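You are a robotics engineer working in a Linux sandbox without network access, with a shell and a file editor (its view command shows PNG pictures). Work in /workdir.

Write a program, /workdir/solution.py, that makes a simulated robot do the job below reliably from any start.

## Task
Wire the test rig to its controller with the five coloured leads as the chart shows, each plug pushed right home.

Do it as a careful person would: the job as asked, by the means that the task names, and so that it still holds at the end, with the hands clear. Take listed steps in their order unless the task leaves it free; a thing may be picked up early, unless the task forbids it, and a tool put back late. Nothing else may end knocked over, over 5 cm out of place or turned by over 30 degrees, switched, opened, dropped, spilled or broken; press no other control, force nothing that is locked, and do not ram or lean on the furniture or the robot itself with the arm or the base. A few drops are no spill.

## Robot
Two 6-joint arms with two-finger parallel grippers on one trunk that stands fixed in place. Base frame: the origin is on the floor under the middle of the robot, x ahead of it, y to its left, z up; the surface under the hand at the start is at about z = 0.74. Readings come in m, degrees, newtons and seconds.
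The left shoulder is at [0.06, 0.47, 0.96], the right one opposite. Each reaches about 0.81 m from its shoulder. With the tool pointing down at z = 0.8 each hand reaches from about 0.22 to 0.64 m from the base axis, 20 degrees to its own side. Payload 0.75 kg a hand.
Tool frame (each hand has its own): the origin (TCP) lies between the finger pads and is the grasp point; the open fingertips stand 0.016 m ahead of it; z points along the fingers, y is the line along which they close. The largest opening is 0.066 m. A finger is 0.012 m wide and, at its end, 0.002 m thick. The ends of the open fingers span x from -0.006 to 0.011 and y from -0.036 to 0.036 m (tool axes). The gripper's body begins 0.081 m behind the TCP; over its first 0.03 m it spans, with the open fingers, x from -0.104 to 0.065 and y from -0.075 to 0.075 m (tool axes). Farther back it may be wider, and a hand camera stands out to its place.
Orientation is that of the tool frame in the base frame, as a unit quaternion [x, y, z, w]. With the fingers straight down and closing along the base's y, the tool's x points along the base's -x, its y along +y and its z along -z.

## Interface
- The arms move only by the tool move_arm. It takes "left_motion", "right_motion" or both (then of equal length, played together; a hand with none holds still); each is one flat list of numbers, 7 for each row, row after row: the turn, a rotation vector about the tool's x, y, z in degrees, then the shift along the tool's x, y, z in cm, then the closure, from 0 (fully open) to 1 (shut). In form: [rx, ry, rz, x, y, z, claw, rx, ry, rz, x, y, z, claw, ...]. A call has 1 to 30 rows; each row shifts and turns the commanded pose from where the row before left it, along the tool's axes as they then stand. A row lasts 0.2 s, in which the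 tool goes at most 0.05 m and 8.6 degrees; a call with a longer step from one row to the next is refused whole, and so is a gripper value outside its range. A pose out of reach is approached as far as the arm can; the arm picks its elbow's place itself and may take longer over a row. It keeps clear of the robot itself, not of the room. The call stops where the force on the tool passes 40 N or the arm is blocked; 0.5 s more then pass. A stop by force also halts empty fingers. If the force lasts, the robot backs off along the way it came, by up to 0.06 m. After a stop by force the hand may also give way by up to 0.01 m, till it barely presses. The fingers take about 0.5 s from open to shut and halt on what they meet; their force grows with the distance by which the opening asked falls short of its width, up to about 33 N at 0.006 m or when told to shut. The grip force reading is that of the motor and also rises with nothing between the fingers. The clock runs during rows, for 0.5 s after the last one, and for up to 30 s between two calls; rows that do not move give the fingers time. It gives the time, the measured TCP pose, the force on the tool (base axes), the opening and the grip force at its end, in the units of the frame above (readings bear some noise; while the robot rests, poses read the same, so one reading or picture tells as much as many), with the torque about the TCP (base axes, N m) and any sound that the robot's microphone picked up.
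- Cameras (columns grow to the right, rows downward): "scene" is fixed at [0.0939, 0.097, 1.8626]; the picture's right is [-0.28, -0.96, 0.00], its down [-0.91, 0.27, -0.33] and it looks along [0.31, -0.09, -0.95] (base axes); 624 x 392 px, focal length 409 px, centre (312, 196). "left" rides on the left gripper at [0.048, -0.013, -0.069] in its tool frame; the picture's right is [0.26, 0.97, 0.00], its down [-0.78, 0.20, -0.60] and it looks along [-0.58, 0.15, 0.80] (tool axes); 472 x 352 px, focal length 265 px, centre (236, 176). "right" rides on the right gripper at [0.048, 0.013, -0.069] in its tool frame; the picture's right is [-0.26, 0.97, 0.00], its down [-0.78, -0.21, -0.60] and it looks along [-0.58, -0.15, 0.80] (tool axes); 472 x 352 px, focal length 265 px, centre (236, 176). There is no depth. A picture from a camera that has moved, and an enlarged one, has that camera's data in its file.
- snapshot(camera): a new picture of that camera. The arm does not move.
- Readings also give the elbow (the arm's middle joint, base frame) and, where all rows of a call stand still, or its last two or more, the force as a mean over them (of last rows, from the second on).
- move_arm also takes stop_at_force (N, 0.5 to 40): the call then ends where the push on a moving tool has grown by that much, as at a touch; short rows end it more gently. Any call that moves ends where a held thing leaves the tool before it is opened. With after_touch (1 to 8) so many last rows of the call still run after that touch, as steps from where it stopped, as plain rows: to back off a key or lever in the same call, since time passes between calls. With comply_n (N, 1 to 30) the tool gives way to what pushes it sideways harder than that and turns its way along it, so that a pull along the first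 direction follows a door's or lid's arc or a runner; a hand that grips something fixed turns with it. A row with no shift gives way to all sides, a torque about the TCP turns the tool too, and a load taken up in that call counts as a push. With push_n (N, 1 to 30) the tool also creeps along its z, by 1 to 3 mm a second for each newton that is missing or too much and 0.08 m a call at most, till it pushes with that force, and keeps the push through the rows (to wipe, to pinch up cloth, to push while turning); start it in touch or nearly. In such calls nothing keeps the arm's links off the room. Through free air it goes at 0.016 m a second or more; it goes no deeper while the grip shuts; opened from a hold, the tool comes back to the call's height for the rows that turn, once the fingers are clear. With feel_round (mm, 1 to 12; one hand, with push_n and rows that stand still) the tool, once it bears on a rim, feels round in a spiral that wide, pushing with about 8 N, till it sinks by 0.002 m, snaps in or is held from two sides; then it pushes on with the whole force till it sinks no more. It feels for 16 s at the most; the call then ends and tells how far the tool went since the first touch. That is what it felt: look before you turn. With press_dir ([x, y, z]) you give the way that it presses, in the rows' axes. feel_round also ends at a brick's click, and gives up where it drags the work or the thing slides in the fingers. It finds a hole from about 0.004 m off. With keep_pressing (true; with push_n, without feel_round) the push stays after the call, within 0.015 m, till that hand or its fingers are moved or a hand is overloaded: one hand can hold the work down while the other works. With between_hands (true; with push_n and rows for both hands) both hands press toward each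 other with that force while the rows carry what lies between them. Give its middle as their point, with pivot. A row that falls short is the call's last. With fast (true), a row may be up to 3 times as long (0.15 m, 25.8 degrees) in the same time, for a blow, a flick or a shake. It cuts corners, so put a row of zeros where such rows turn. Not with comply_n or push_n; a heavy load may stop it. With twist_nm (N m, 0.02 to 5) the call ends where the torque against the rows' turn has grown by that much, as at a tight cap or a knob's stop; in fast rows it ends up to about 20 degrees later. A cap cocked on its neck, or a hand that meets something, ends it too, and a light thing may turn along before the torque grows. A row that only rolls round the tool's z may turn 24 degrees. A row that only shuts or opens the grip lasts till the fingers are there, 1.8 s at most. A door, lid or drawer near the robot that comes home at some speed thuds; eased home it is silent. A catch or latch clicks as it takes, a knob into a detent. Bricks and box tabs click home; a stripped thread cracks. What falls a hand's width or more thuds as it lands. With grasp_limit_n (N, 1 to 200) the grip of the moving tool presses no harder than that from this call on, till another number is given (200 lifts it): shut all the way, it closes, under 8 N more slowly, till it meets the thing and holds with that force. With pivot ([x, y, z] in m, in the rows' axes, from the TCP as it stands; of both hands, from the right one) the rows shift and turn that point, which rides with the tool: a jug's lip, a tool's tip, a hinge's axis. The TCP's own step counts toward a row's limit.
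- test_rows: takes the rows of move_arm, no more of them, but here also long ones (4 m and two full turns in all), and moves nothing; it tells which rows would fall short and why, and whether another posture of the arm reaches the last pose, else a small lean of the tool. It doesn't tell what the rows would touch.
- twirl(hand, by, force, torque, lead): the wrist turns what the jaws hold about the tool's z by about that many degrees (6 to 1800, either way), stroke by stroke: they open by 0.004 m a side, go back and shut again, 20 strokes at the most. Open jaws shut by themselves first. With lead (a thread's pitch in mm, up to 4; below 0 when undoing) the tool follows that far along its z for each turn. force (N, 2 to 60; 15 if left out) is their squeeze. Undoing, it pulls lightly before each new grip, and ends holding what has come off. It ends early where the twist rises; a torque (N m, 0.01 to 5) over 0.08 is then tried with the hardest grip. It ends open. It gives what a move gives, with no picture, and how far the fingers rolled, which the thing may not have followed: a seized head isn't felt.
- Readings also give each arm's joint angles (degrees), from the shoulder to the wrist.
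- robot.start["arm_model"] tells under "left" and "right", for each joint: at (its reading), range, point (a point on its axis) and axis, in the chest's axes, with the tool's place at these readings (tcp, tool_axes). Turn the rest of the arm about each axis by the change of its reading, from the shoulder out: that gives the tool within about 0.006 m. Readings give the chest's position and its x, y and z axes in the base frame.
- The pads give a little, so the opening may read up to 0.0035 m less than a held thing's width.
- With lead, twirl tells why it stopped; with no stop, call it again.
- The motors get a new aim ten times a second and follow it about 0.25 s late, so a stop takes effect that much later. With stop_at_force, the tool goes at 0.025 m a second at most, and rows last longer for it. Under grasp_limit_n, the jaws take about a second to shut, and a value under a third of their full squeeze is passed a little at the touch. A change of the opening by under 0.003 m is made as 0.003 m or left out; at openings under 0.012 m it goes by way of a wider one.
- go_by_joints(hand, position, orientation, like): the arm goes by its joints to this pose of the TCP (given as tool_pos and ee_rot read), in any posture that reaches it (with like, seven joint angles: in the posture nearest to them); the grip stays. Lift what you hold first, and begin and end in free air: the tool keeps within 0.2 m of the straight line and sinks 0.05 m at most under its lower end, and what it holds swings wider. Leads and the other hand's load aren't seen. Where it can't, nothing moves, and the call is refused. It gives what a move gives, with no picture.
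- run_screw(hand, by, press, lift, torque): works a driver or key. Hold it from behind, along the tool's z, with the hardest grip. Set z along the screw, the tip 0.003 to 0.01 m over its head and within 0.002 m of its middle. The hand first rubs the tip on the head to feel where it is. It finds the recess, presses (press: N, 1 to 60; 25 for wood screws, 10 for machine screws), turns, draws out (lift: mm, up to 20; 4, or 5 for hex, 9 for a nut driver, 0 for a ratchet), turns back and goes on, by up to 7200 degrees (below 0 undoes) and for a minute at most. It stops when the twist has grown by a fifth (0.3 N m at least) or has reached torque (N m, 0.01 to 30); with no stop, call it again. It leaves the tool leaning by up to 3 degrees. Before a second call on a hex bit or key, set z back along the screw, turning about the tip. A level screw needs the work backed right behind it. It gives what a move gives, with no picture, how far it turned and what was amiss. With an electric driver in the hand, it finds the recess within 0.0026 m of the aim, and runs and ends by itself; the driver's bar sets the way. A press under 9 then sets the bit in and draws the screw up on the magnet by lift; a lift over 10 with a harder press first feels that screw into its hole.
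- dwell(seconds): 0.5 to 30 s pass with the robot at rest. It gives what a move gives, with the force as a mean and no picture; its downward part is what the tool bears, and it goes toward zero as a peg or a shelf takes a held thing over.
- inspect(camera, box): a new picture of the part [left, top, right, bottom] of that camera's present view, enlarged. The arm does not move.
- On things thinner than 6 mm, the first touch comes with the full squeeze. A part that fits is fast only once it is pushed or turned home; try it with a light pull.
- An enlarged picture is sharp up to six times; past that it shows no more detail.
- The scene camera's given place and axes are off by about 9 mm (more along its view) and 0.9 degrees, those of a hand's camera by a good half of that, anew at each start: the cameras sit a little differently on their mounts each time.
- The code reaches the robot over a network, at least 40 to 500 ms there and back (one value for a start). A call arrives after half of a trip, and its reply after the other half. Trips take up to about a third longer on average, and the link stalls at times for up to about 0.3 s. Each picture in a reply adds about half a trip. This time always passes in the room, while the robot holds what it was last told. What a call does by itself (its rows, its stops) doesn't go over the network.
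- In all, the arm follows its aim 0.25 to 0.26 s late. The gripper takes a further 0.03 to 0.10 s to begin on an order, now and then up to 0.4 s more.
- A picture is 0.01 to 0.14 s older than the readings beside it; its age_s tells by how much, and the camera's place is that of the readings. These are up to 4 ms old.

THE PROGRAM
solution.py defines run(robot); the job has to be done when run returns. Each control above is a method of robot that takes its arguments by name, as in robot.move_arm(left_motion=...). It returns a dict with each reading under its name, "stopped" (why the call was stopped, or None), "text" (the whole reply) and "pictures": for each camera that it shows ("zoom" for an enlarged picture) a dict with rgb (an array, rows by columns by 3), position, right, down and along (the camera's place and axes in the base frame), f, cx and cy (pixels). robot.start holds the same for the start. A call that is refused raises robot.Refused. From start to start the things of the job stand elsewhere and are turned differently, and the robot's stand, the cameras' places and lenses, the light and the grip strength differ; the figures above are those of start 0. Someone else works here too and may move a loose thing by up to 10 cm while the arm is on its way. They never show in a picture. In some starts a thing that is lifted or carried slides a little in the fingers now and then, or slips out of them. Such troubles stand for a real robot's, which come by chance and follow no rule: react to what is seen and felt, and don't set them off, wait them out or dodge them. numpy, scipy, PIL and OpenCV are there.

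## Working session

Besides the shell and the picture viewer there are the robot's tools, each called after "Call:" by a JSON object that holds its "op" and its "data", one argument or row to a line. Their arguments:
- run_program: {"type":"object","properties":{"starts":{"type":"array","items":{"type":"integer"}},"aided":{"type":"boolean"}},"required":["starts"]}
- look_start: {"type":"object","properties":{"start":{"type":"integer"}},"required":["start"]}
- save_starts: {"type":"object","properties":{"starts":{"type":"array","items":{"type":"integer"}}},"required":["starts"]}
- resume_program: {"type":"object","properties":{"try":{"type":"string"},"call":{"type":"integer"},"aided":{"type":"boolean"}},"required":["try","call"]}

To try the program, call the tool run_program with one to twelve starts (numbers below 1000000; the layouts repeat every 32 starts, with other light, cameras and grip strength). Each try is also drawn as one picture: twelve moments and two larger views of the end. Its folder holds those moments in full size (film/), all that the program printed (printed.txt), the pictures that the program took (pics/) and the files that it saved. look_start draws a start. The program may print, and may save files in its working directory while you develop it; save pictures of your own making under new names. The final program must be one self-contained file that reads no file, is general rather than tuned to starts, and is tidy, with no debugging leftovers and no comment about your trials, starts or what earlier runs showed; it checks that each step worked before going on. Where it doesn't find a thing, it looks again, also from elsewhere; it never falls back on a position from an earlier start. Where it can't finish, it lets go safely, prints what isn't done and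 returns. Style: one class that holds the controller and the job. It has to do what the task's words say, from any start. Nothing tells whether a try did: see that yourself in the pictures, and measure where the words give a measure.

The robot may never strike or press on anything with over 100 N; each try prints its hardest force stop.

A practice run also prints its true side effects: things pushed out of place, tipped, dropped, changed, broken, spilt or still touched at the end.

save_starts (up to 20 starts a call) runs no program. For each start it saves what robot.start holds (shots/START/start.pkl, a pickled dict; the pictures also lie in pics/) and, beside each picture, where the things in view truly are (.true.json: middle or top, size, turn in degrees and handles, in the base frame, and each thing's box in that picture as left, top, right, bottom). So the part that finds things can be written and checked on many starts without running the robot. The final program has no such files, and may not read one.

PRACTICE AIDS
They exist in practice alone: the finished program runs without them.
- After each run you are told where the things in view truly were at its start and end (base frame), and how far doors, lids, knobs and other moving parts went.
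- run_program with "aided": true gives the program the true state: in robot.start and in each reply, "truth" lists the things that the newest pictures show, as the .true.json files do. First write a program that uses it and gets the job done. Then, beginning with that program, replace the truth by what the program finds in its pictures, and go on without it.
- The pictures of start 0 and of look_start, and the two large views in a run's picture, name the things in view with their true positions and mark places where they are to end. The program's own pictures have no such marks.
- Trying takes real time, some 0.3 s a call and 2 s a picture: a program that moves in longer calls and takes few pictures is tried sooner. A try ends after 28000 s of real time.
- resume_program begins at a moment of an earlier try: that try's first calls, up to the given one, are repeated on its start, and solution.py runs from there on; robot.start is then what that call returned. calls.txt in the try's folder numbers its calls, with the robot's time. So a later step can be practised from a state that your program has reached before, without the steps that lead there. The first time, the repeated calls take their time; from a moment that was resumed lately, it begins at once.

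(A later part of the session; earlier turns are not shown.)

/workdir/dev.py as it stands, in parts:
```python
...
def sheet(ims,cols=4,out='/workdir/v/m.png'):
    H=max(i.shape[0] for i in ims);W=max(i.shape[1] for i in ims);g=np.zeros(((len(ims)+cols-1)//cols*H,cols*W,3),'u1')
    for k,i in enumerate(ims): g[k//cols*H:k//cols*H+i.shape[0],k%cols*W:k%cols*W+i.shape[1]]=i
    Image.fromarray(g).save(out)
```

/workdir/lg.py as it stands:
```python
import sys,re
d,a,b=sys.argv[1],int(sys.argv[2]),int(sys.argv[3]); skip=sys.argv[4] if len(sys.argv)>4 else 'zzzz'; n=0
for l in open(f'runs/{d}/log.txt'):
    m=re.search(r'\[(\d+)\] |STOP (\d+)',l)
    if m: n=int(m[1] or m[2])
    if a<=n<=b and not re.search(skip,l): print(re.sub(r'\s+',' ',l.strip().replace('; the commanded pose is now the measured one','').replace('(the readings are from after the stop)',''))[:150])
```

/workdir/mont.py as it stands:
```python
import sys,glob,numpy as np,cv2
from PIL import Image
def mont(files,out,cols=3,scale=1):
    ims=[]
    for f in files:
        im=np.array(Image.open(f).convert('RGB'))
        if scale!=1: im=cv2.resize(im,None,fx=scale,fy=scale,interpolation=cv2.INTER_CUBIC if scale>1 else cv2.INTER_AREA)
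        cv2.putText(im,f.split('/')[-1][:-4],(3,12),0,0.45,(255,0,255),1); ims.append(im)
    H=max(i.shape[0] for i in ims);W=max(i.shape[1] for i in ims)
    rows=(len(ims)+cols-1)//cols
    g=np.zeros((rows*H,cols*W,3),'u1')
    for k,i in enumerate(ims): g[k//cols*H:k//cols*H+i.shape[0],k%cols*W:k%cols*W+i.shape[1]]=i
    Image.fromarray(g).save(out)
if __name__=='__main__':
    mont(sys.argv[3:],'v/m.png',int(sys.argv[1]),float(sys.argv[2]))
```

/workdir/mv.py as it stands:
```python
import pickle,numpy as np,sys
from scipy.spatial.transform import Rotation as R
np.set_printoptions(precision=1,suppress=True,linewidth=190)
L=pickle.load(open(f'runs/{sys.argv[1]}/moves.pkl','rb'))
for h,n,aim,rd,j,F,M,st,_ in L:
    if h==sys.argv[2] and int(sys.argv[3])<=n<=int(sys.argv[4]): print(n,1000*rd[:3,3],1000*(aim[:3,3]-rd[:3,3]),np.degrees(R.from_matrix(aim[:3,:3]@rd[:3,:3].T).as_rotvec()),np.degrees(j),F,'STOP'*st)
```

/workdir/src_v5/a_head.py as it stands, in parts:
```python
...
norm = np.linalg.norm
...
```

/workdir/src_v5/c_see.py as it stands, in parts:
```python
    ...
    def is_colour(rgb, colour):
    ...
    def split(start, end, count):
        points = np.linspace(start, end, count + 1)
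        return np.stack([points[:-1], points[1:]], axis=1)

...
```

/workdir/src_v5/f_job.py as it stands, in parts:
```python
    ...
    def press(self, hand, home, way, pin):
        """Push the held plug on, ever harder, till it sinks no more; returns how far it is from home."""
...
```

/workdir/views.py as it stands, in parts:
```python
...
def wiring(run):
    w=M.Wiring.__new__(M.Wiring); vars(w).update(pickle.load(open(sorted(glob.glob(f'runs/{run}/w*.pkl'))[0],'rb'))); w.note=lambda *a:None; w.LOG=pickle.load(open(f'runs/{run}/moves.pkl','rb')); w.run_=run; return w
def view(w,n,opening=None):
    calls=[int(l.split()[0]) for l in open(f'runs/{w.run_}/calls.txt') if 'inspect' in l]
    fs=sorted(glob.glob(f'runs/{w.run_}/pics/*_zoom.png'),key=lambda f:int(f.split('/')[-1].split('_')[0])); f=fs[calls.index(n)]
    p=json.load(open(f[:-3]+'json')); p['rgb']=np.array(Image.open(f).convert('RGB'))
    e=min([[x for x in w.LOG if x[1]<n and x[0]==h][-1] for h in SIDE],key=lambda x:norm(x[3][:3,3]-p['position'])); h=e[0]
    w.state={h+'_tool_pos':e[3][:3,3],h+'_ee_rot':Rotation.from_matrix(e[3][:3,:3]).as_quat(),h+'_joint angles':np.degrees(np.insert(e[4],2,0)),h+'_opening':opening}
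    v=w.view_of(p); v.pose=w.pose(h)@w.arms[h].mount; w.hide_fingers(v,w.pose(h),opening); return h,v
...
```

Call:
{"op": "resume_program", "data": {
  "try": "runs/030_start4",
  "call": 403
}}

```text
start 4: the program ran to its end; ended at 517 s after 2 calls; force stops 4, the hardest at 40 N; side effects: rig green lead b is still touched; picture: runs/031_start4/film.png
truly, at the start (base frame, m): red lead middle [0.334, 0.027, 0.743]; red plug middle [0.327, 0.374, 0.748], turned 4.0 degrees; red plug middle [0.336, -0.321, 0.748], turned 3.0 degrees; black lead middle [0.237, -0.053, 0.743]; black plug middle [0.231, 0.273, 0.748], turned 2.0 degrees; black plug middle [0.244, -0.38, 0.748], turned 2.0 degrees; yellow lead middle [0.369, -0.055, 0.744]; yellow plug middle [0.271, 0.25, 0.748], turned 16.0 degrees; yellow plug middle [0.435, -0.368, 0.748], turned 13.0 degrees; green lead middle [0.271, 0.028, 0.743]; green plug middle [0.257, 0.388, 0.748], turned 3.0 degrees; green plug middle [0.287, -0.332, 0.748], turned 3.0 degrees; blue lead middle [0.414, 0.061, 0.743]; blue plug middle [0.369, 0.394, 0.748], turned 9.0 degrees; blue plug middle [0.458, -0.272, 0.748], turned 9.0 degrees
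truly, at the end (base frame, m): red lead middle [0.335, 0.187, 0.757]; red plug middle [0.481, 0.41, 0.79], turned -90.0 degrees; red plug middle [0.481, -0.035, 0.789], turned 112.0 degrees; black lead middle [0.357, 0.13, 0.758]; black plug middle [0.481, 0.345, 0.79], turned -90.0 degrees; black plug middle [0.481, -0.095, 0.79], turned -93.0 degrees; yellow lead middle [0.374, 0.009, 0.762]; yellow plug middle [0.479, -0.235, 0.791], turned 41.0 degrees; green lead middle [0.336, -0.055, 0.759]; green plug middle [0.479, 0.18, 0.79], turned -91.0 degrees; green plug middle [0.479, -0.295, 0.791], turned -29.0 degrees; blue lead middle [0.417, 0.015, 0.758]; blue plug middle [0.479, 0.105, 0.79], turned -88.0 degrees; blue plug middle [0.479, -0.175, 0.79], turned 90.0 degrees
None [('time_s', 515.0), ('right_tool_pos', [0.4759, -0.2903, 0.8049]), ('right_ee_rot', [-0.011, 0.974, 0.012, 0.226]), ('right_ft_force', [-39.0, -8.0, 2.1]), ('right_moment', [-0.33, 0.56, -0.13]), ('right_opening', 0.0146), ('right_gripper_force', 32.8), ('right_joint angles', [28.0, 23.7, 0.0, 115.4, -32.4, 19.8, 55.3]), ('right_elbow', [0.2148, -0.388, 1.2111]), ("right joints allow a turn about the tool's z of", [120.0, -230.0]), ('stops so far', '4, the hardest at 40 N')]
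['time_s: 515.0', "right joints allow a turn about the tool's z of: [120.0, -230.0]", 'stops so far: 4, the hardest at 40 N']
None [('time_s', 516.4), ('right_tool_pos', [0.4755, -0.2899, 0.8046]), ('right_ee_rot', [-0.009, 0.974, 0.012, 0.225]), ('right_ft_force', [-2.5, -1.8, 1.0]), ('right_mean force', [-2.83, -1.08, 0.25]), ('right_moment', [0.1, -0.18, 0.1]), ('right_opening', 0.0146), ('right_gripper_force', 32.3), ('right_joint angles', [28.0, 23.7, 0.0, 115.3, -32.0, 19.9, 55.1]), ('right_elbow', [0.2148, -0.388, 1.2111]), ("right joints allow a turn about the tool's z of", [120.0, -230.0]), ('stops so far', '4, the hardest at 40 N')]
['time_s: 516.4', "right joints allow a turn about the tool's z of: [120.0, -230.0]", 'stops so far: 4, the hardest at 40 N']
None [('time_s', 517.3), ('right_tool_pos', [0.4755, -0.2899, 0.8046]), ('right_ee_rot', [-0.009, 0.974, 0.012, 0.225]), ('right_ft_force', [-1.6, 0.0, -0.1]), ('right_mean force', [-2.32, -0.62, 0.31]), ('right_moment', [0.07, -0.15, 0.1]), ('right_opening', 0.0146), ('right_gripper_force', 33.1), ('right_joint angles', [28.0, 23.7, 0.0, 115.3, -32.0, 19.9, 55.1]), ('right_elbow', [0.2148, -0.388, 1.2111]), ("right joints allow a turn about the tool's z of", [120.0, -230.0]), ('stops so far', '4, the hardest at 40 N')]
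['time_s: 517.3', "right joints allow a turn about the tool's z of: [120.0, -230.0]", 'stops so far: 4, the hardest at 40 N']
```

```bash
cd /workdir && python3 -c "
import mont,glob
fs=[sorted(glob.glob(f'runs/030_start{s}/scan*.jpg'))[k] for s,k in ((1038,1),(1022,0))]
mont.mont(fs,'v/m.png',1,.9)"; python3 mv.py 030_start1019 right 100 110; for s in 1001 11 20; do echo START $s; grep -B12 " lead: " runs/030_start$s/log.txt | grep -v settle | sed 's/  */ /g' | cut -c1-125; done
```

```text
100 [ 506.4 -174.4  761.5] [ 0.3 -1.9 -6.6] [-0.1  0.8 -0.5] [ 40.1  40.2  97.5 -53.7  22.5   8. ] [-8.8, -7.2, 4.9] 
101 [ 506.5 -175.5  761. ] [ 1.6 -0.5  9.3] [ 0.8 -0.5 -0.4] [ 39.9  40.3  97.5 -52.9  22.5   7.1] [7.3, 7.5, -6.9] 
102 [ 506.4 -176.3  760.7] [1.7 0.3 9.6] [ 0.8 -0.3 -0.4] [ 39.9  40.2  97.6 -53.5  22.4   7.5] [8.2, 9.5, -0.2] 
103 [ 432.4 -172.3  769.1] [-2.6 -0.  -8.2] [-0.2  0.8 -0.1] [ 47.1  32.8 111.7 -68.2  22.2  28. ] [-4.0, -4.5, 5.3] 
104 [ 430.6 -171.6  760.6] [ -8.2  -1.6 -12.4] [-0.9  1.4 -0.2] [ 47.1  33.9 112.  -72.   21.1  31.6] [1.7, 0.9, 7.8] 
105 [ 432.5 -171.8  762.3] [-10.1  -1.4 -14.1] [-0.6  1.6 -0.7] [ 46.9  33.8 111.8 -71.6  21.2  30.3] [0.7, -0.4, 0.0] 
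106 [ 401.  -175.6  798.3] [-1.5  1.2  6.7] [ 0.2 -0.  -0.4] [ 50.1  25.4 117.7 -64.7  23.7  26.3] [7.1, 6.3, -9.1] 
110 [ 398.7 -176.3  938.1] [ 3.4  1.8 10.2] [ 0.9 -0.2 -0.4] [ 50.4   7.5 111.3 -34.6  40.7  -8.2] [0.2, -0.2, -6.7] 
START 1001
 [193] sight [376.1 266.6 747.7] ypr [104.9 0.2 0.9] hits 41 0
 [193] plan left (0.016, 0, 25.0, 0, 0.024, 0.0005) True 0.0 0.0539
 [195] sight [376.5 265.2 748.6] ypr [104.9 0.5 -4.8] hits 58 0
 [197] edge [389.2 240.3 776.7] [383.2 240.3 776.7] 0.018
 [204] sight [377.4 266.1 748.2] ypr [104.9 -0.6 2.4] hits 55 0
 [207] gripped left 0.0145
 [210] foul 0.0
 [212] sight [ 473.9 -454.7 747.3] ypr [-94.4 -0.2 1.1] hits 14 0
right hand, blue lead: no plug lies flat where it was seen
--
 [475] seat right blue 4.7
 [481] press 2 [-4.9 0.8 -0.1] [0.0, 1.2, -2.7]
 [482] press 6 [-4.6 0.8 -0. ] [-19.1, -12.3, 2.5]
 [483] press 9 [-4.6 0.7 0.1] [-21.1, -9.4, 3.4]
 [484] press 12 [-4.4 0.6 -0.2] [-23.1, -9.8, 2.9]
 [485] press 14 [-4.2 0.6 -0.2] [-28.6, -9.4, 1.8]
 [486] press 16 [-3.9 0.6 -0.2] [-31.2, -10.1, 1.0]
 STOP 487 stopped in row 1 (right hand): the force on the tool passed its limit at 40 N (the readings are from after the stop
 [491] sight [ 537.2 -171.2 790.1] ypr [-0.2 0.4 22.8] hits 41 3
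 [491] socket [ 541.4 -171.3 790.1] ypr [-0.3 0. 0. ] hits 43 0
 [491] seat right blue 4.2
right hand, blue lead: the plug does not go right home
START 11
 [205] seat right red 0.2
 [211] loose False {'black': [(344, 369, 60), (360, -276, -53)], 'green': [(263, 232, 75), (223, -519, -98)]}
== [211] t=255.6 black ('left', 344.4, 368.9, 60, 'space', 34.70000076293945) ('right', 360.0, -276.0, -53, 'space', 34.40000
 [214] sight [356.8 366.7 747.3] ypr [61.3 0.5 -2.9] hits 40 0
 [214] plan left (0.016, 0, 25.0, 0, 0.024, 0.0005) True 0.0 0.0782
 [216] sight [355.8 365.6 747.6] ypr [61.5 1. -0.9] hits 60 1
 [221] gripped left 0.0146
 [223] sight [ 365.2 -273.3 747.7] ypr [-47.8 0.8 1.8] hits 44 0
 [223] plan right (0.016, 0, 25.0, 0, 0.024, 0.0005) True 0.0 0.0668
 [225] sight [ 364.2 -273.5 747.3] ypr [-48.5 0.4 -5. ] hits 56 10
right hand, black lead: no plug lies flat where it was seen
--
 STOP 445 stopped in row 1 (right hand): the force on the tool passed its limit at 40 N (the readings are from after the stop
 [448] held [ 460.3 -148.5 789.6] ypr [ 0.9 1.8 -0.2] hits 32 15
 [448] socket [ 498.8 -148.4 790. ] ypr [ 0.1 -0. 0. ] hits 38 0
 [448] inhand [-9.8 -0.2 17.3] 26.8 0.0 0.0074
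 [451] press 2 [-16.9 0.1 -0.1] [-10.4, -9.8, 2.5]
 [452] press 6 [-8.7 -0.4 1.5] [-13.6, -10.9, 3.8]
 [453] press 9 [-4.6 -0.3 1.3] [-20.1, -13.1, 1.9]
 [454] press 12 [-3.7 0.3 1.3] [-30.9, -17.4, 6.1]
 [455] press 14 [-3.5 0.4 1.2] [-30.7, -13.9, 5.3]
 STOP 456 stopped in row 1 (right hand): the force on the tool passed its limit at 40 N (the readings are from after the stop
right hand, black lead: the plug does not go into its socket
START 20
 [225] sight [359.9 288.5 747.1] ypr [96. -0.6 19.4] hits 62 21
 [230] gripped left 0.0147
 [231] spot left [392.2 233.7 747.4] 96
 [238] sight [393. 239.6 747. ] ypr [ 82.7 -0.8 -22.3] hits 29 13
 [238] plan left (0.016, 0, 25.0, 0, 0.024, 0.0005) True 0.0 0.0526
 [240] sight [393.9 240.1 746.7] ypr [83. -0.6 24.7] hits 46 20
 [242] edge [390.8 214.5 774.7] [390.8 214.5 774.7] 0.0
 [247] sight [394.3 240.7 747. ] ypr [82.3 -2.2 4.4] hits 39 35
left hand, black lead: no plug lies flat where it was seen
```

View /workdir/v/m.png

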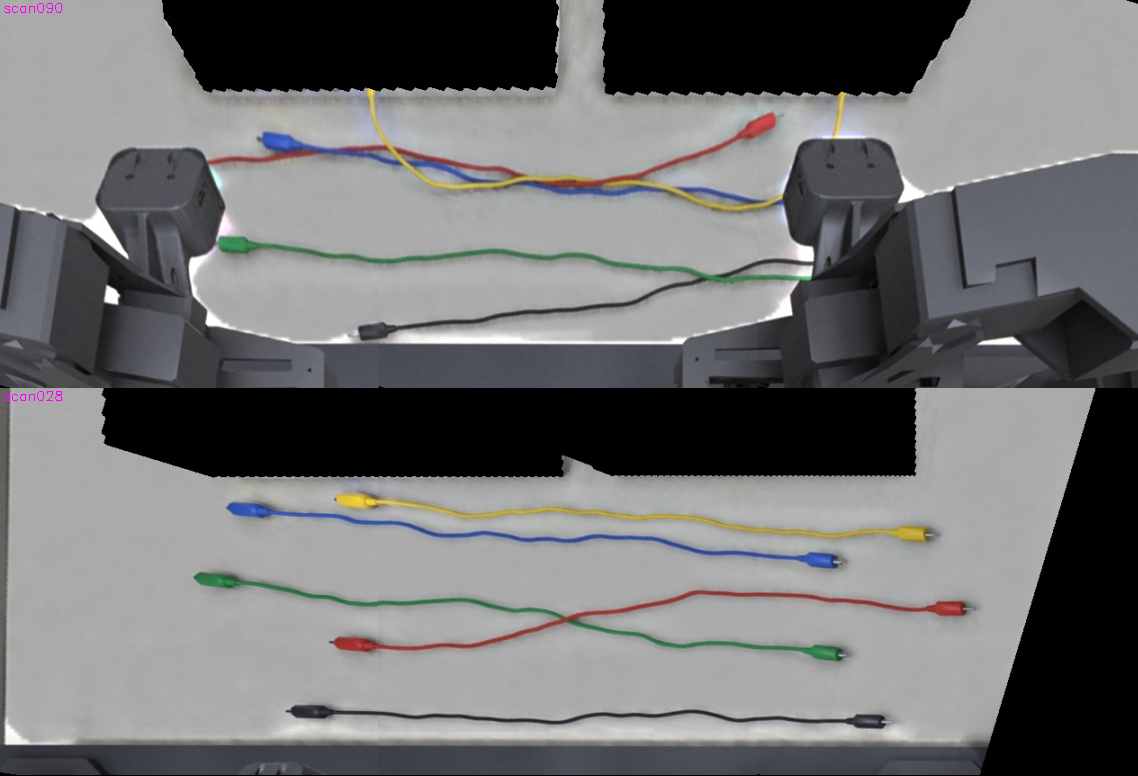

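```bash
cd /workdir && python3 lg.py 030_start1001 440 532 'sight|socket \[|seat left' | cut -c1-110; echo; python3 lg.py 030_start11 425 500 'sight|settle' | cut -c1-110
```

```text
[440] insert right blue
[442] settle [ 7.1 1.7 -1.8] [ 1. 0.5 -0.2] -> [-0.4 -0.8 0. ] [-0.1 -0.1 0. ] 2 calls F [-10.6, -8.9, 2.8]
[443] held [ 502.5 -169.4 789.4] ypr [ 0.3 -0.6 -0.8] hits 33 14
[443] inhand [-13.1 0.1 22.5] 24.2 0.0 0.0129
[446] settle [1.2 0.3 0.1] [ 0.1 0.1 -0.1] -> [1.2 0.3 0.1] [ 0.1 0.1 -0.1] 0 calls F [-11.1, -8.6, 3.4]
[446] press 2 [-13.2 -0.2 -0.1] [-11.1, -8.6, 3.4]
[447] press 6 [-6.7 0.4 0.3] [-12.2, -6.8, 2.1]
[448] press 9 [-4.2 0.6 0.4] [-20.4, -10.4, 2.1]
[449] press 12 [-3.4 0.5 0.3] [-22.0, -8.2, 1.8]
[450] press 14 [-2.3 0.7 0.1] [-30.4, -12.4, 2.7]
[451] press 16 [-1.9 0.8 0.1] [-34.2, -12.9, 1.6]
[452] pressed 16 [-1.8 0.9 0.2] [-33.7, -11.5, 3.3]
[457] seat right blue 4.3
[462] settle [ 7.9 1. -14.6] [-0.4 -0.5 0.1] -> [0.7 1.1 2.1] [ 0.2 -0.1 0.2] 4 calls F [12.7, 11.1, -6.7]
[463] press 2 [-5.8 -0. -2.4] [14.0, 13.2, -2.2]
[464] press 6 [-5.8 -0.1 -2.2] [-14.7, -8.1, 0.1]
[465] press 9 [-5.5 0. -2.1] [-17.5, -7.1, 1.1]
[466] press 12 [-5.5 0. -2.2] [-26.9, -11.5, 0.4]
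[467] press 14 [-5.3 0.1 -2. ] [-27.2, -7.9, 0.7]
[468] press 16 [-4.9 0.7 -1.6] [-35.6, -14.7, 0.5]
[469] press 18 [-4.7 0.7 -1.5] [-37.4, -13.5, 1.9]
[470] press 20 [-4.3 0.5 -1.4] [-34.3, -10.7, 0.3]
STOP 471 stopped in row 1 (right hand): the force on the tool passed its limit at 40 N 
[475] seat right blue 4.7
[480] settle [ 8.7 0.3 -14.7] [-0.1 -0.2 -0. ] -> [ 0.3 -0.9 0.4] [-0.3 -0.1 -0. ] 4 calls F [-0.9, -0.7, -7.4
[481] press 2 [-4.9 0.8 -0.1] [0.0, 1.2, -2.7]
[482] press 6 [-4.6 0.8 -0. ] [-19.1, -12.3, 2.5]
[483] press 9 [-4.6 0.7 0.1] [-21.1, -9.4, 3.4]
[484] press 12 [-4.4 0.6 -0.2] [-23.1, -9.8, 2.9]
[485] press 14 [-4.2 0.6 -0.2] [-28.6, -9.4, 1.8]
[486] press 16 [-3.9 0.6 -0.2] [-31.2, -10.1, 1.0]
STOP 487 stopped in row 1 (right hand): the force on the tool passed its limit at 40 N 
[491] seat right blue 4.2
right hand, blue lead: the plug does not go right home
[494] finalcheck
[509] seat right red 0.2
[511] seat right black 0.2
[513] seat right blue 4.2
[515] settle [ 8.3 0.9 -18. ] [ 0.3 0. -0. ] -> [-0.2 -0.5 0.1] [-0.1 -0. -0.1] 1 calls F [-10.8, -8.9, 4.0]
[516] press 2 [-3.7 0.5 -0.5] [-10.0, -5.3, 6.4]
[517] press 6 [-3.4 0.6 -0.4] [-23.0, -13.5, 6.4]
[518] press 9 [-1.5 0.7 -0.7] [-23.0, -12.0, 4.9]
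[519] press 12 [ 0.1 0.4 -0.4] [-22.7, -8.9, 1.5]
[520] press 14 [ 0.6 0.4 -0.5] [-31.2, -13.6, 1.9]
[521] press 16 [ 0.8 0.4 -0.7] [-33.1, -12.0, 3.4]
STOP 522 stopped in row 1 (right hand): the force on the tool passed its limit at 40 N 
[526] seat right blue 0.7
[528] seat right yellow 1.0
[530] seat right green 0.6

[425] held [ 459.8 -149.2 790.2] ypr [ 1.3 -0.2 -0.4] hits 32 16
[425] socket [ 498.8 -148.3 790.2] ypr [ 0.1 -0. 0. ] hits 35 0
[425] inhand [-10.4 0.2 15.8] 23.9 0.0 0.0075
[428] press 2 [-16.9 0. -0.6] [-10.7, -10.3, 2.1]
[429] press 6 [-9.2 0. -0.3] [-14.0, -11.3, 2.4]
[430] press 9 [-5. 0.2 -0.1] [-20.3, -13.2, 1.5]
[431] press 12 [-4.5 0.5 -0.3] [-27.9, -15.2, 3.9]
[432] press 14 [-4.1 0.7 -0.6] [-28.7, -10.7, 3.9]
[433] press 16 [-3.8 0.7 -0.6] [-30.6, -12.0, 3.2]
STOP 434 stopped in row 1 (right hand): the force on the tool passed its limit at 40 N 
[437] held [ 458.5 -146.9 791.2] ypr [-0.4 0.6 -0.9] hits 33 18
[437] socket [ 498.8 -148.8 790. ] ypr [ 0.1 -0. 0. ] hits 38 0
[437] inhand [-9.8 0.2 15.1] 25.0 0.0 0.0067
[440] press 2 [-17. 0.5 -0. ] [-11.0, -10.4, 1.8]
[441] press 6 [-12.7 0.4 -0.6] [-15.3, -10.8, 2.1]
[442] press 9 [-11.4 0.7 -1.8] [-16.4, -8.1, -0.5]
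[443] press 12 [-8.3 0.6 -1.4] [-16.6, -5.9, -1.8]
[444] press 14 [-5.5 0.3 -0.7] [-27.3, -12.3, -0.5]
STOP 445 stopped in row 1 (right hand): the force on the tool passed its limit at 40 N 
[448] held [ 460.3 -148.5 789.6] ypr [ 0.9 1.8 -0.2] hits 32 15
[448] socket [ 498.8 -148.4 790. ] ypr [ 0.1 -0. 0. ] hits 38 0
[448] inhand [-9.8 -0.2 17.3] 26.8 0.0 0.0074
[451] press 2 [-16.9 0.1 -0.1] [-10.4, -9.8, 2.5]
[452] press 6 [-8.7 -0.4 1.5] [-13.6, -10.9, 3.8]
[453] press 9 [-4.6 -0.3 1.3] [-20.1, -13.1, 1.9]
[454] press 12 [-3.7 0.3 1.3] [-30.9, -17.4, 6.1]
[455] press 14 [-3.5 0.4 1.2] [-30.7, -13.9, 5.3]
STOP 456 stopped in row 1 (right hand): the force on the tool passed its limit at 40 N 
right hand, black lead: the plug does not go into its socket
[457] putback right black
[457] spot right [ 387. -179. 747.4] -85
[466] loose False {'black': [(404, -178, -30)]}
== [466] t=585.1 black ('right', 403.9, -177.6, -30, 'space', 27.600000381469727)
[469] plan right (0.016, 0, 25.0, 0, 0.024, 0.0005) True 0.0 0.0478
[478] gripped right 0.0146
[479] insert right black
[481] held [ 459.6 -148.4 788.6] ypr [-0.1 3. 1. ] hits 34 7
[481] socket [ 498.8 -148.5 790. ] ypr [ 0.1 -0. -0. ] hits 42 0
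[481] inhand [-12.7 -0.5 18.8] 28.1 0.0 0.0109
[484] press 2 [-16.7 -0.4 -0.4] [-10.1, -9.5, 1.2]
[485] press 6 [-10.2 -0.6 0.2] [-12.0, -10.7, 1.8]
[486] press 9 [-7.1 -0.2 -0.7] [-16.9, -9.6, -0.4]
[487] press 12 [-4.1 -0.2 -0.3] [-20.0, -7.9, -1.1]
[488] press 14 [-3.5 0.2 -0.4] [-33.1, -16.4, 3.9]
[489] press 16 [-3.3 0.2 -0.5] [-33.1, -12.8, 3.1]
STOP 490 stopped in row 1 (right hand): the force on the tool passed its limit at 40 N 
[493] held [ 459.1 -148.1 791.5] ypr [0.6 0.6 0.6] hits 30 11
[493] socket [ 498.8 -148.8 789.8] ypr [ 0.1 -0. 0. ] hits 36 0
[493] inhand [-12.5 -0.5 19.1] 28.9 0.0 0.0107
[496] press 2 [-17.5 -0.3 -0.5] [-9.0, -9.8, 2.8]
[497] press 6 [-9.6 0.3 -0.1] [-8.1, -4.0, 0.4]
[498] press 9 [-7.6 -0.1 -0.6] [-16.4, -7.7, 0.5]
[499] press 12 [-4.8 -0.2 -0.5] [-18.2, -8.2, -1.5]
[500] press 14 [-3.8 0. -0.4] [-27.7, -11.2, 2.0]
```

```bash
cd /workdir && python3 -c "
import mont,glob
f=lambda d,ns,t:[glob.glob(f'runs/{d}/o{n:03d}_*{t}*')[0] for n in ns]
mont.mont(f('030_start1001',[443],'held')+f('030_start1001',[457,491],'sight')+f('030_start11',[425,448,481],'held'),'v/m.png',3,1)"; python3 lg.py 030_start11 500 520 'sight|settle' | cut -c1-110
```

```text
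[500] press 14 [-3.8 0. -0.4] [-27.7, -11.2, 2.0]
[501] press 16 [-3.2 0.3 -0.4] [-34.9, -16.0, 1.8]
STOP 502 stopped in row 1 (right hand): the force on the tool passed its limit at 40 N 
[506] socket [ 499.6 -148.1 789.3] ypr [ 0.1 0. -0. ] hits 40 0
[506] seat right black 6.6
[509] press 2 [-6.1 -0.2 -0.9] [-10.2, -7.1, 4.0]
[510] press 6 [-5.6 0.2 -1.1] [-23.7, -14.4, 5.8]
[511] press 9 [-5.2 0.1 -0.8] [-26.7, -15.5, 4.3]
[512] press 12 [-4.6 0.3 -1.2] [-23.7, -9.0, 4.9]
[513] press 14 [-4.1 0.3 -1.2] [-30.0, -12.5, 2.7]
[514] press 16 [ 0.1 -0.1 0. ] [-30.5, -14.0, 1.3]
STOP 515 stopped in row 1 (right hand): the force on the tool passed its limit at 40 N 
[519] socket [ 500. -148.7 789.3] ypr [ 0.1 0. -0. ] hits 36 0
[519] seat right black 0.3
```

View /workdir/v/m.png

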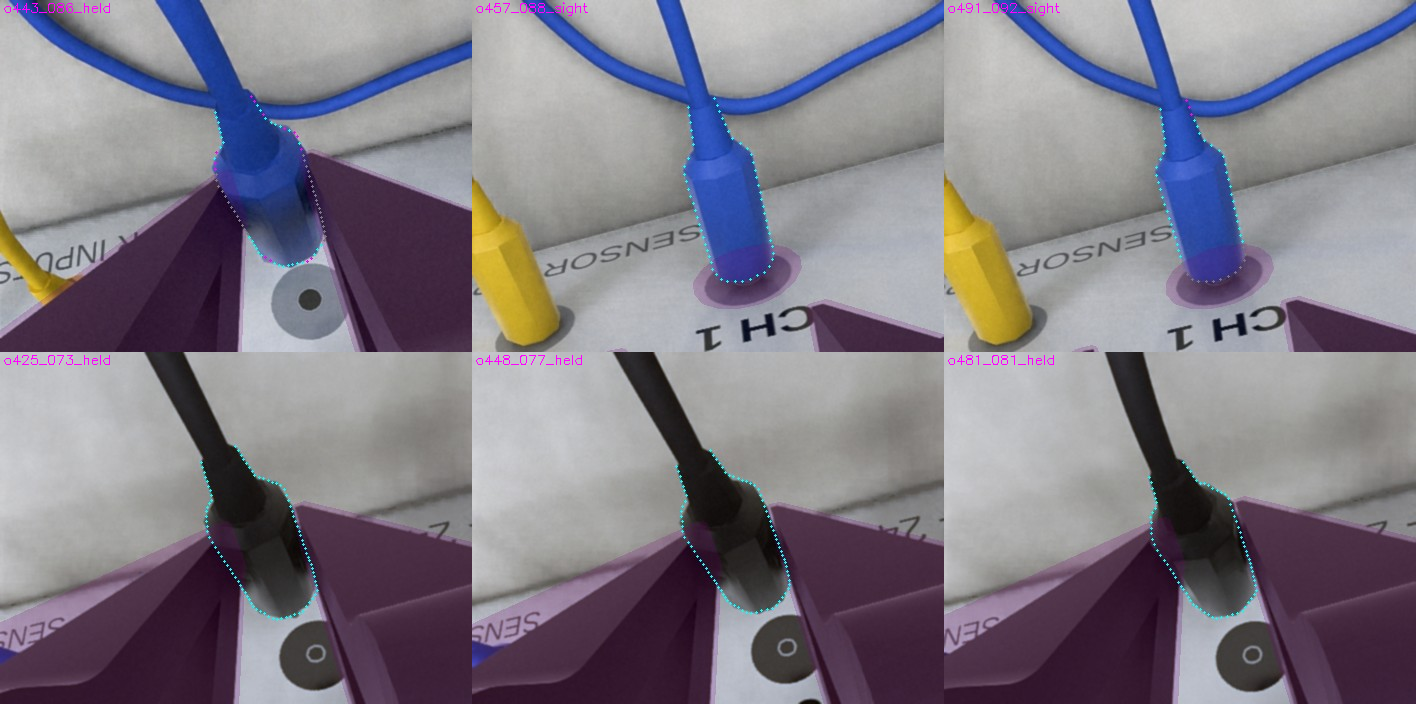

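```bash
cd /workdir && cat > k24.py <<'EOF'
import glob,re,numpy as np,sys,collections
rows=[]
for d in sorted(sum([glob.glob(f'runs/{r}_*') for r in sys.argv[1:]],[])):
    cur=None
    for l in open(d+'/log.txt'):
        m=re.match(r' \[(\d+)\] insert (\w+) (\w+)',l)
        if m: cur=dict(d=d[5:],n=int(m[1]),h=m[2],c=m[3],p=[],stop=False,tries=0); continue
        if cur is None: continue
        m=re.match(r' \[\d+\] press(ed)? (\d+) \[(.*?)\] \[(.*?)\]',l)
        if m:
            if m[2]=='2' and not m[1]: cur['tries']+=1; cur['p']=[]
            cur['p'].append((int(m[2])+bool(m[1]),*map(float,m[3].split()),*map(float,m[4].split(','))))
        if 'STOP' in l: cur['stop']=True
        m=re.match(r' \[\d+\] seat \w+ \w+ (\S+)',l)
        if m or ' lead: ' in l:
            cur['seat']=float(m[1]) if m and m[1]!='None' else 99; rows.append(cur); cur=None
rows=[r for r in rows if r['p'] and not (r['d']=='030_start4' and r['n']>388)]
print(len(rows),'reseat/failed:',[(r['d'],r['n'],r['h'][0],r['c'],r['seat'],r['tries']) for r in rows if r['seat']>1.8 or r['tries']>1])
G=collections.defaultdict(list)
for r in rows:
    P=np.array(r['p'])
    if r['seat']>1.8: continue
    far=np.where(P[:,1]<P[-1,1]-2.5)[0]
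    if P[-1,1]<-2.5: k=len(P)-1
    elif len(far): k=far[-1]
    else: continue
    G[r['h'],r['c']].append((P[k,0],-P[k,4],np.linalg.norm(P[k,4:]),-P[0,4],P[0,5],P[k,5],P[k,1]))
for k in sorted(G):
    a=np.array(G[k]); print(k,len(a),'next push',np.percentile(a[:,0],[10,50,90,100]),'Fx',np.percentile(a[:,1],[50,90,100]).round(),'norm',np.percentile(a[:,2],[50,90,100]).round(),'free',np.median(a[:,3:5],0).round(),'Fy',np.median(a[:,5]).round(),'at',np.median(a[:,6]).round(1))
EOF
python3 k24.py 021 022 026 030
```

```text
422 reseat/failed: [('021_start9', 78, 'l', 'red', 2.9, 1), ('021_start9', 317, 'l', 'green', 1.1, 2), ('021_start9', 339, 'r', 'green', 0.6, 2), ('021_start9', 510, 'l', 'yellow', 99, 1), ('021_start9', 580, 'l', 'yellow', 99, 1), ('022_start12', 110, 'l', 'red', 4.1, 2), ('022_start12', 429, 'l', 'black', 5.3, 1), ('022_start17', 217, 'l', 'red', 5.5, 1), ('022_start17', 247, 'r', 'red', 1.0, 4), ('022_start21', 175, 'l', 'red', 0.9, 2), ('022_start27', 273, 'l', 'black', 99, 1), ('022_start28', 60, 'l', 'red', 0.8, 2), ('022_start41', 193, 'r', 'yellow', 3.3, 1), ('022_start5', 278, 'r', 'black', 0.9, 3), ('022_start7', 363, 'r', 'black', 2.6, 1), ('022_start8', 257, 'r', 'red', 99, 4), ('022_start8', 330, 'r', 'red', 3.5, 1), ('026_start13', 346, 'l', 'black', 4.1, 1), ('026_start48', 408, 'l', 'blue', 5.7, 1), ('030_start1001', 440, 'r', 'blue', 4.3, 1), ('030_start1022', 326, 'r', 'black', 0.2, 4), ('030_start11', 105, 'l', 'blue', 0.5, 2), ('030_start11', 263, 'l', 'green', 0.5, 2), ('030_start11', 411, 'r', 'black', 99, 4), ('030_start11', 479, 'r', 'black', 6.6, 2), ('030_start20', 366, 'r', 'black', 0.6, 2), ('030_start23', 197, 'r', 'red', 0.8, 2), ('030_start23', 314, 'l', 'green', 6.0, 1), ('030_start26', 214, 'l', 'red', 7.0, 1), ('030_start26',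 346, 'l', 'black', 5.3, 1), ('030_start4', 161, 'r', 'black', 0.7, 3)]
('left', 'black') 39 next push [12.  12.  14.4 20. ] Fx [25. 32. 37.] norm [26. 33. 38.] free [10.  4.] Fy 5.0 at -3.8
('left', 'blue') 41 next push [12. 12. 14. 16.] Fx [26. 30. 33.] norm [29. 36. 39.] free [11. 12.] Fy 14.0 at -3.4
('left', 'green') 40 next push [ 9. 12. 14. 16.] Fx [25. 29. 32.] norm [28. 32. 35.] free [11.  9.] Fy 12.0 at -3.4
('left', 'red') 38 next push [11.1 12.  14.  16. ] Fx [25. 31. 38.] norm [25. 31. 38.] free [10.  1.] Fy 1.0 at -3.7
('left', 'yellow') 43 next push [ 9. 12. 16. 18.] Fx [25. 31. 35.] norm [27. 33. 39.] free [11.  6.] Fy 8.0 at -3.1
('right', 'black') 38 next push [12.  14.  14.6 18. ] Fx [27. 31. 32.] norm [30. 36. 37.] free [ 10. -11.] Fy -14.0 at -3.8
('right', 'blue') 40 next push [ 9. 12. 12. 16.] Fx [24. 28. 32.] norm [27. 31. 35.] free [10. -8.] Fy -9.0 at -3.4
('right', 'green') 41 next push [ 9. 12. 16. 18.] Fx [25. 31. 38.] norm [26. 31. 38.] free [10. -4.] Fy -6.0 at -2.7
('right', 'red') 41 next push [12. 12. 14. 16.] Fx [27. 30. 33.] norm [32. 37. 39.] free [ 11. -13.] Fy -17.0 at -4.1
('right', 'yellow') 42 next push [ 9. 12. 14. 18.] Fx [25. 29. 37.] norm [27. 31. 38.] free [10. -6.] Fy -8.0 at -3.1
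```

```bash
cd /workdir && cat > k25.py <<'EOF'
from views import *
ims=[]
for run,n,op,col in (('030_start11',225,.036,'black'),('030_start11',223,.05,'black'),('030_start20',247,.024,'black'),('030_start1001',212,.05,'blue')):
    w=wiring(run); h,v=view(w,n,op); f=glob.glob(f'runs/{run}/o{n:03d}_*')[0]; im=np.array(Image.open(f))
    r,g,b=np.moveaxis(np.log(v.rgb+.05),-1,0); hue=np.clip(128+(2*b-r-g)*400,0,255)*(v.rgb.max(-1)<.55)
    ims+=[cv2.resize(x,None,fx=.7,fy=.7) for x in (im,np.dstack([hue,hue*w.is_colour(v.rgb,col),hue]).astype('u1'))]
dev.sheet(ims,4)
EOF
python3 k25.py
```

```text
(no output)
```

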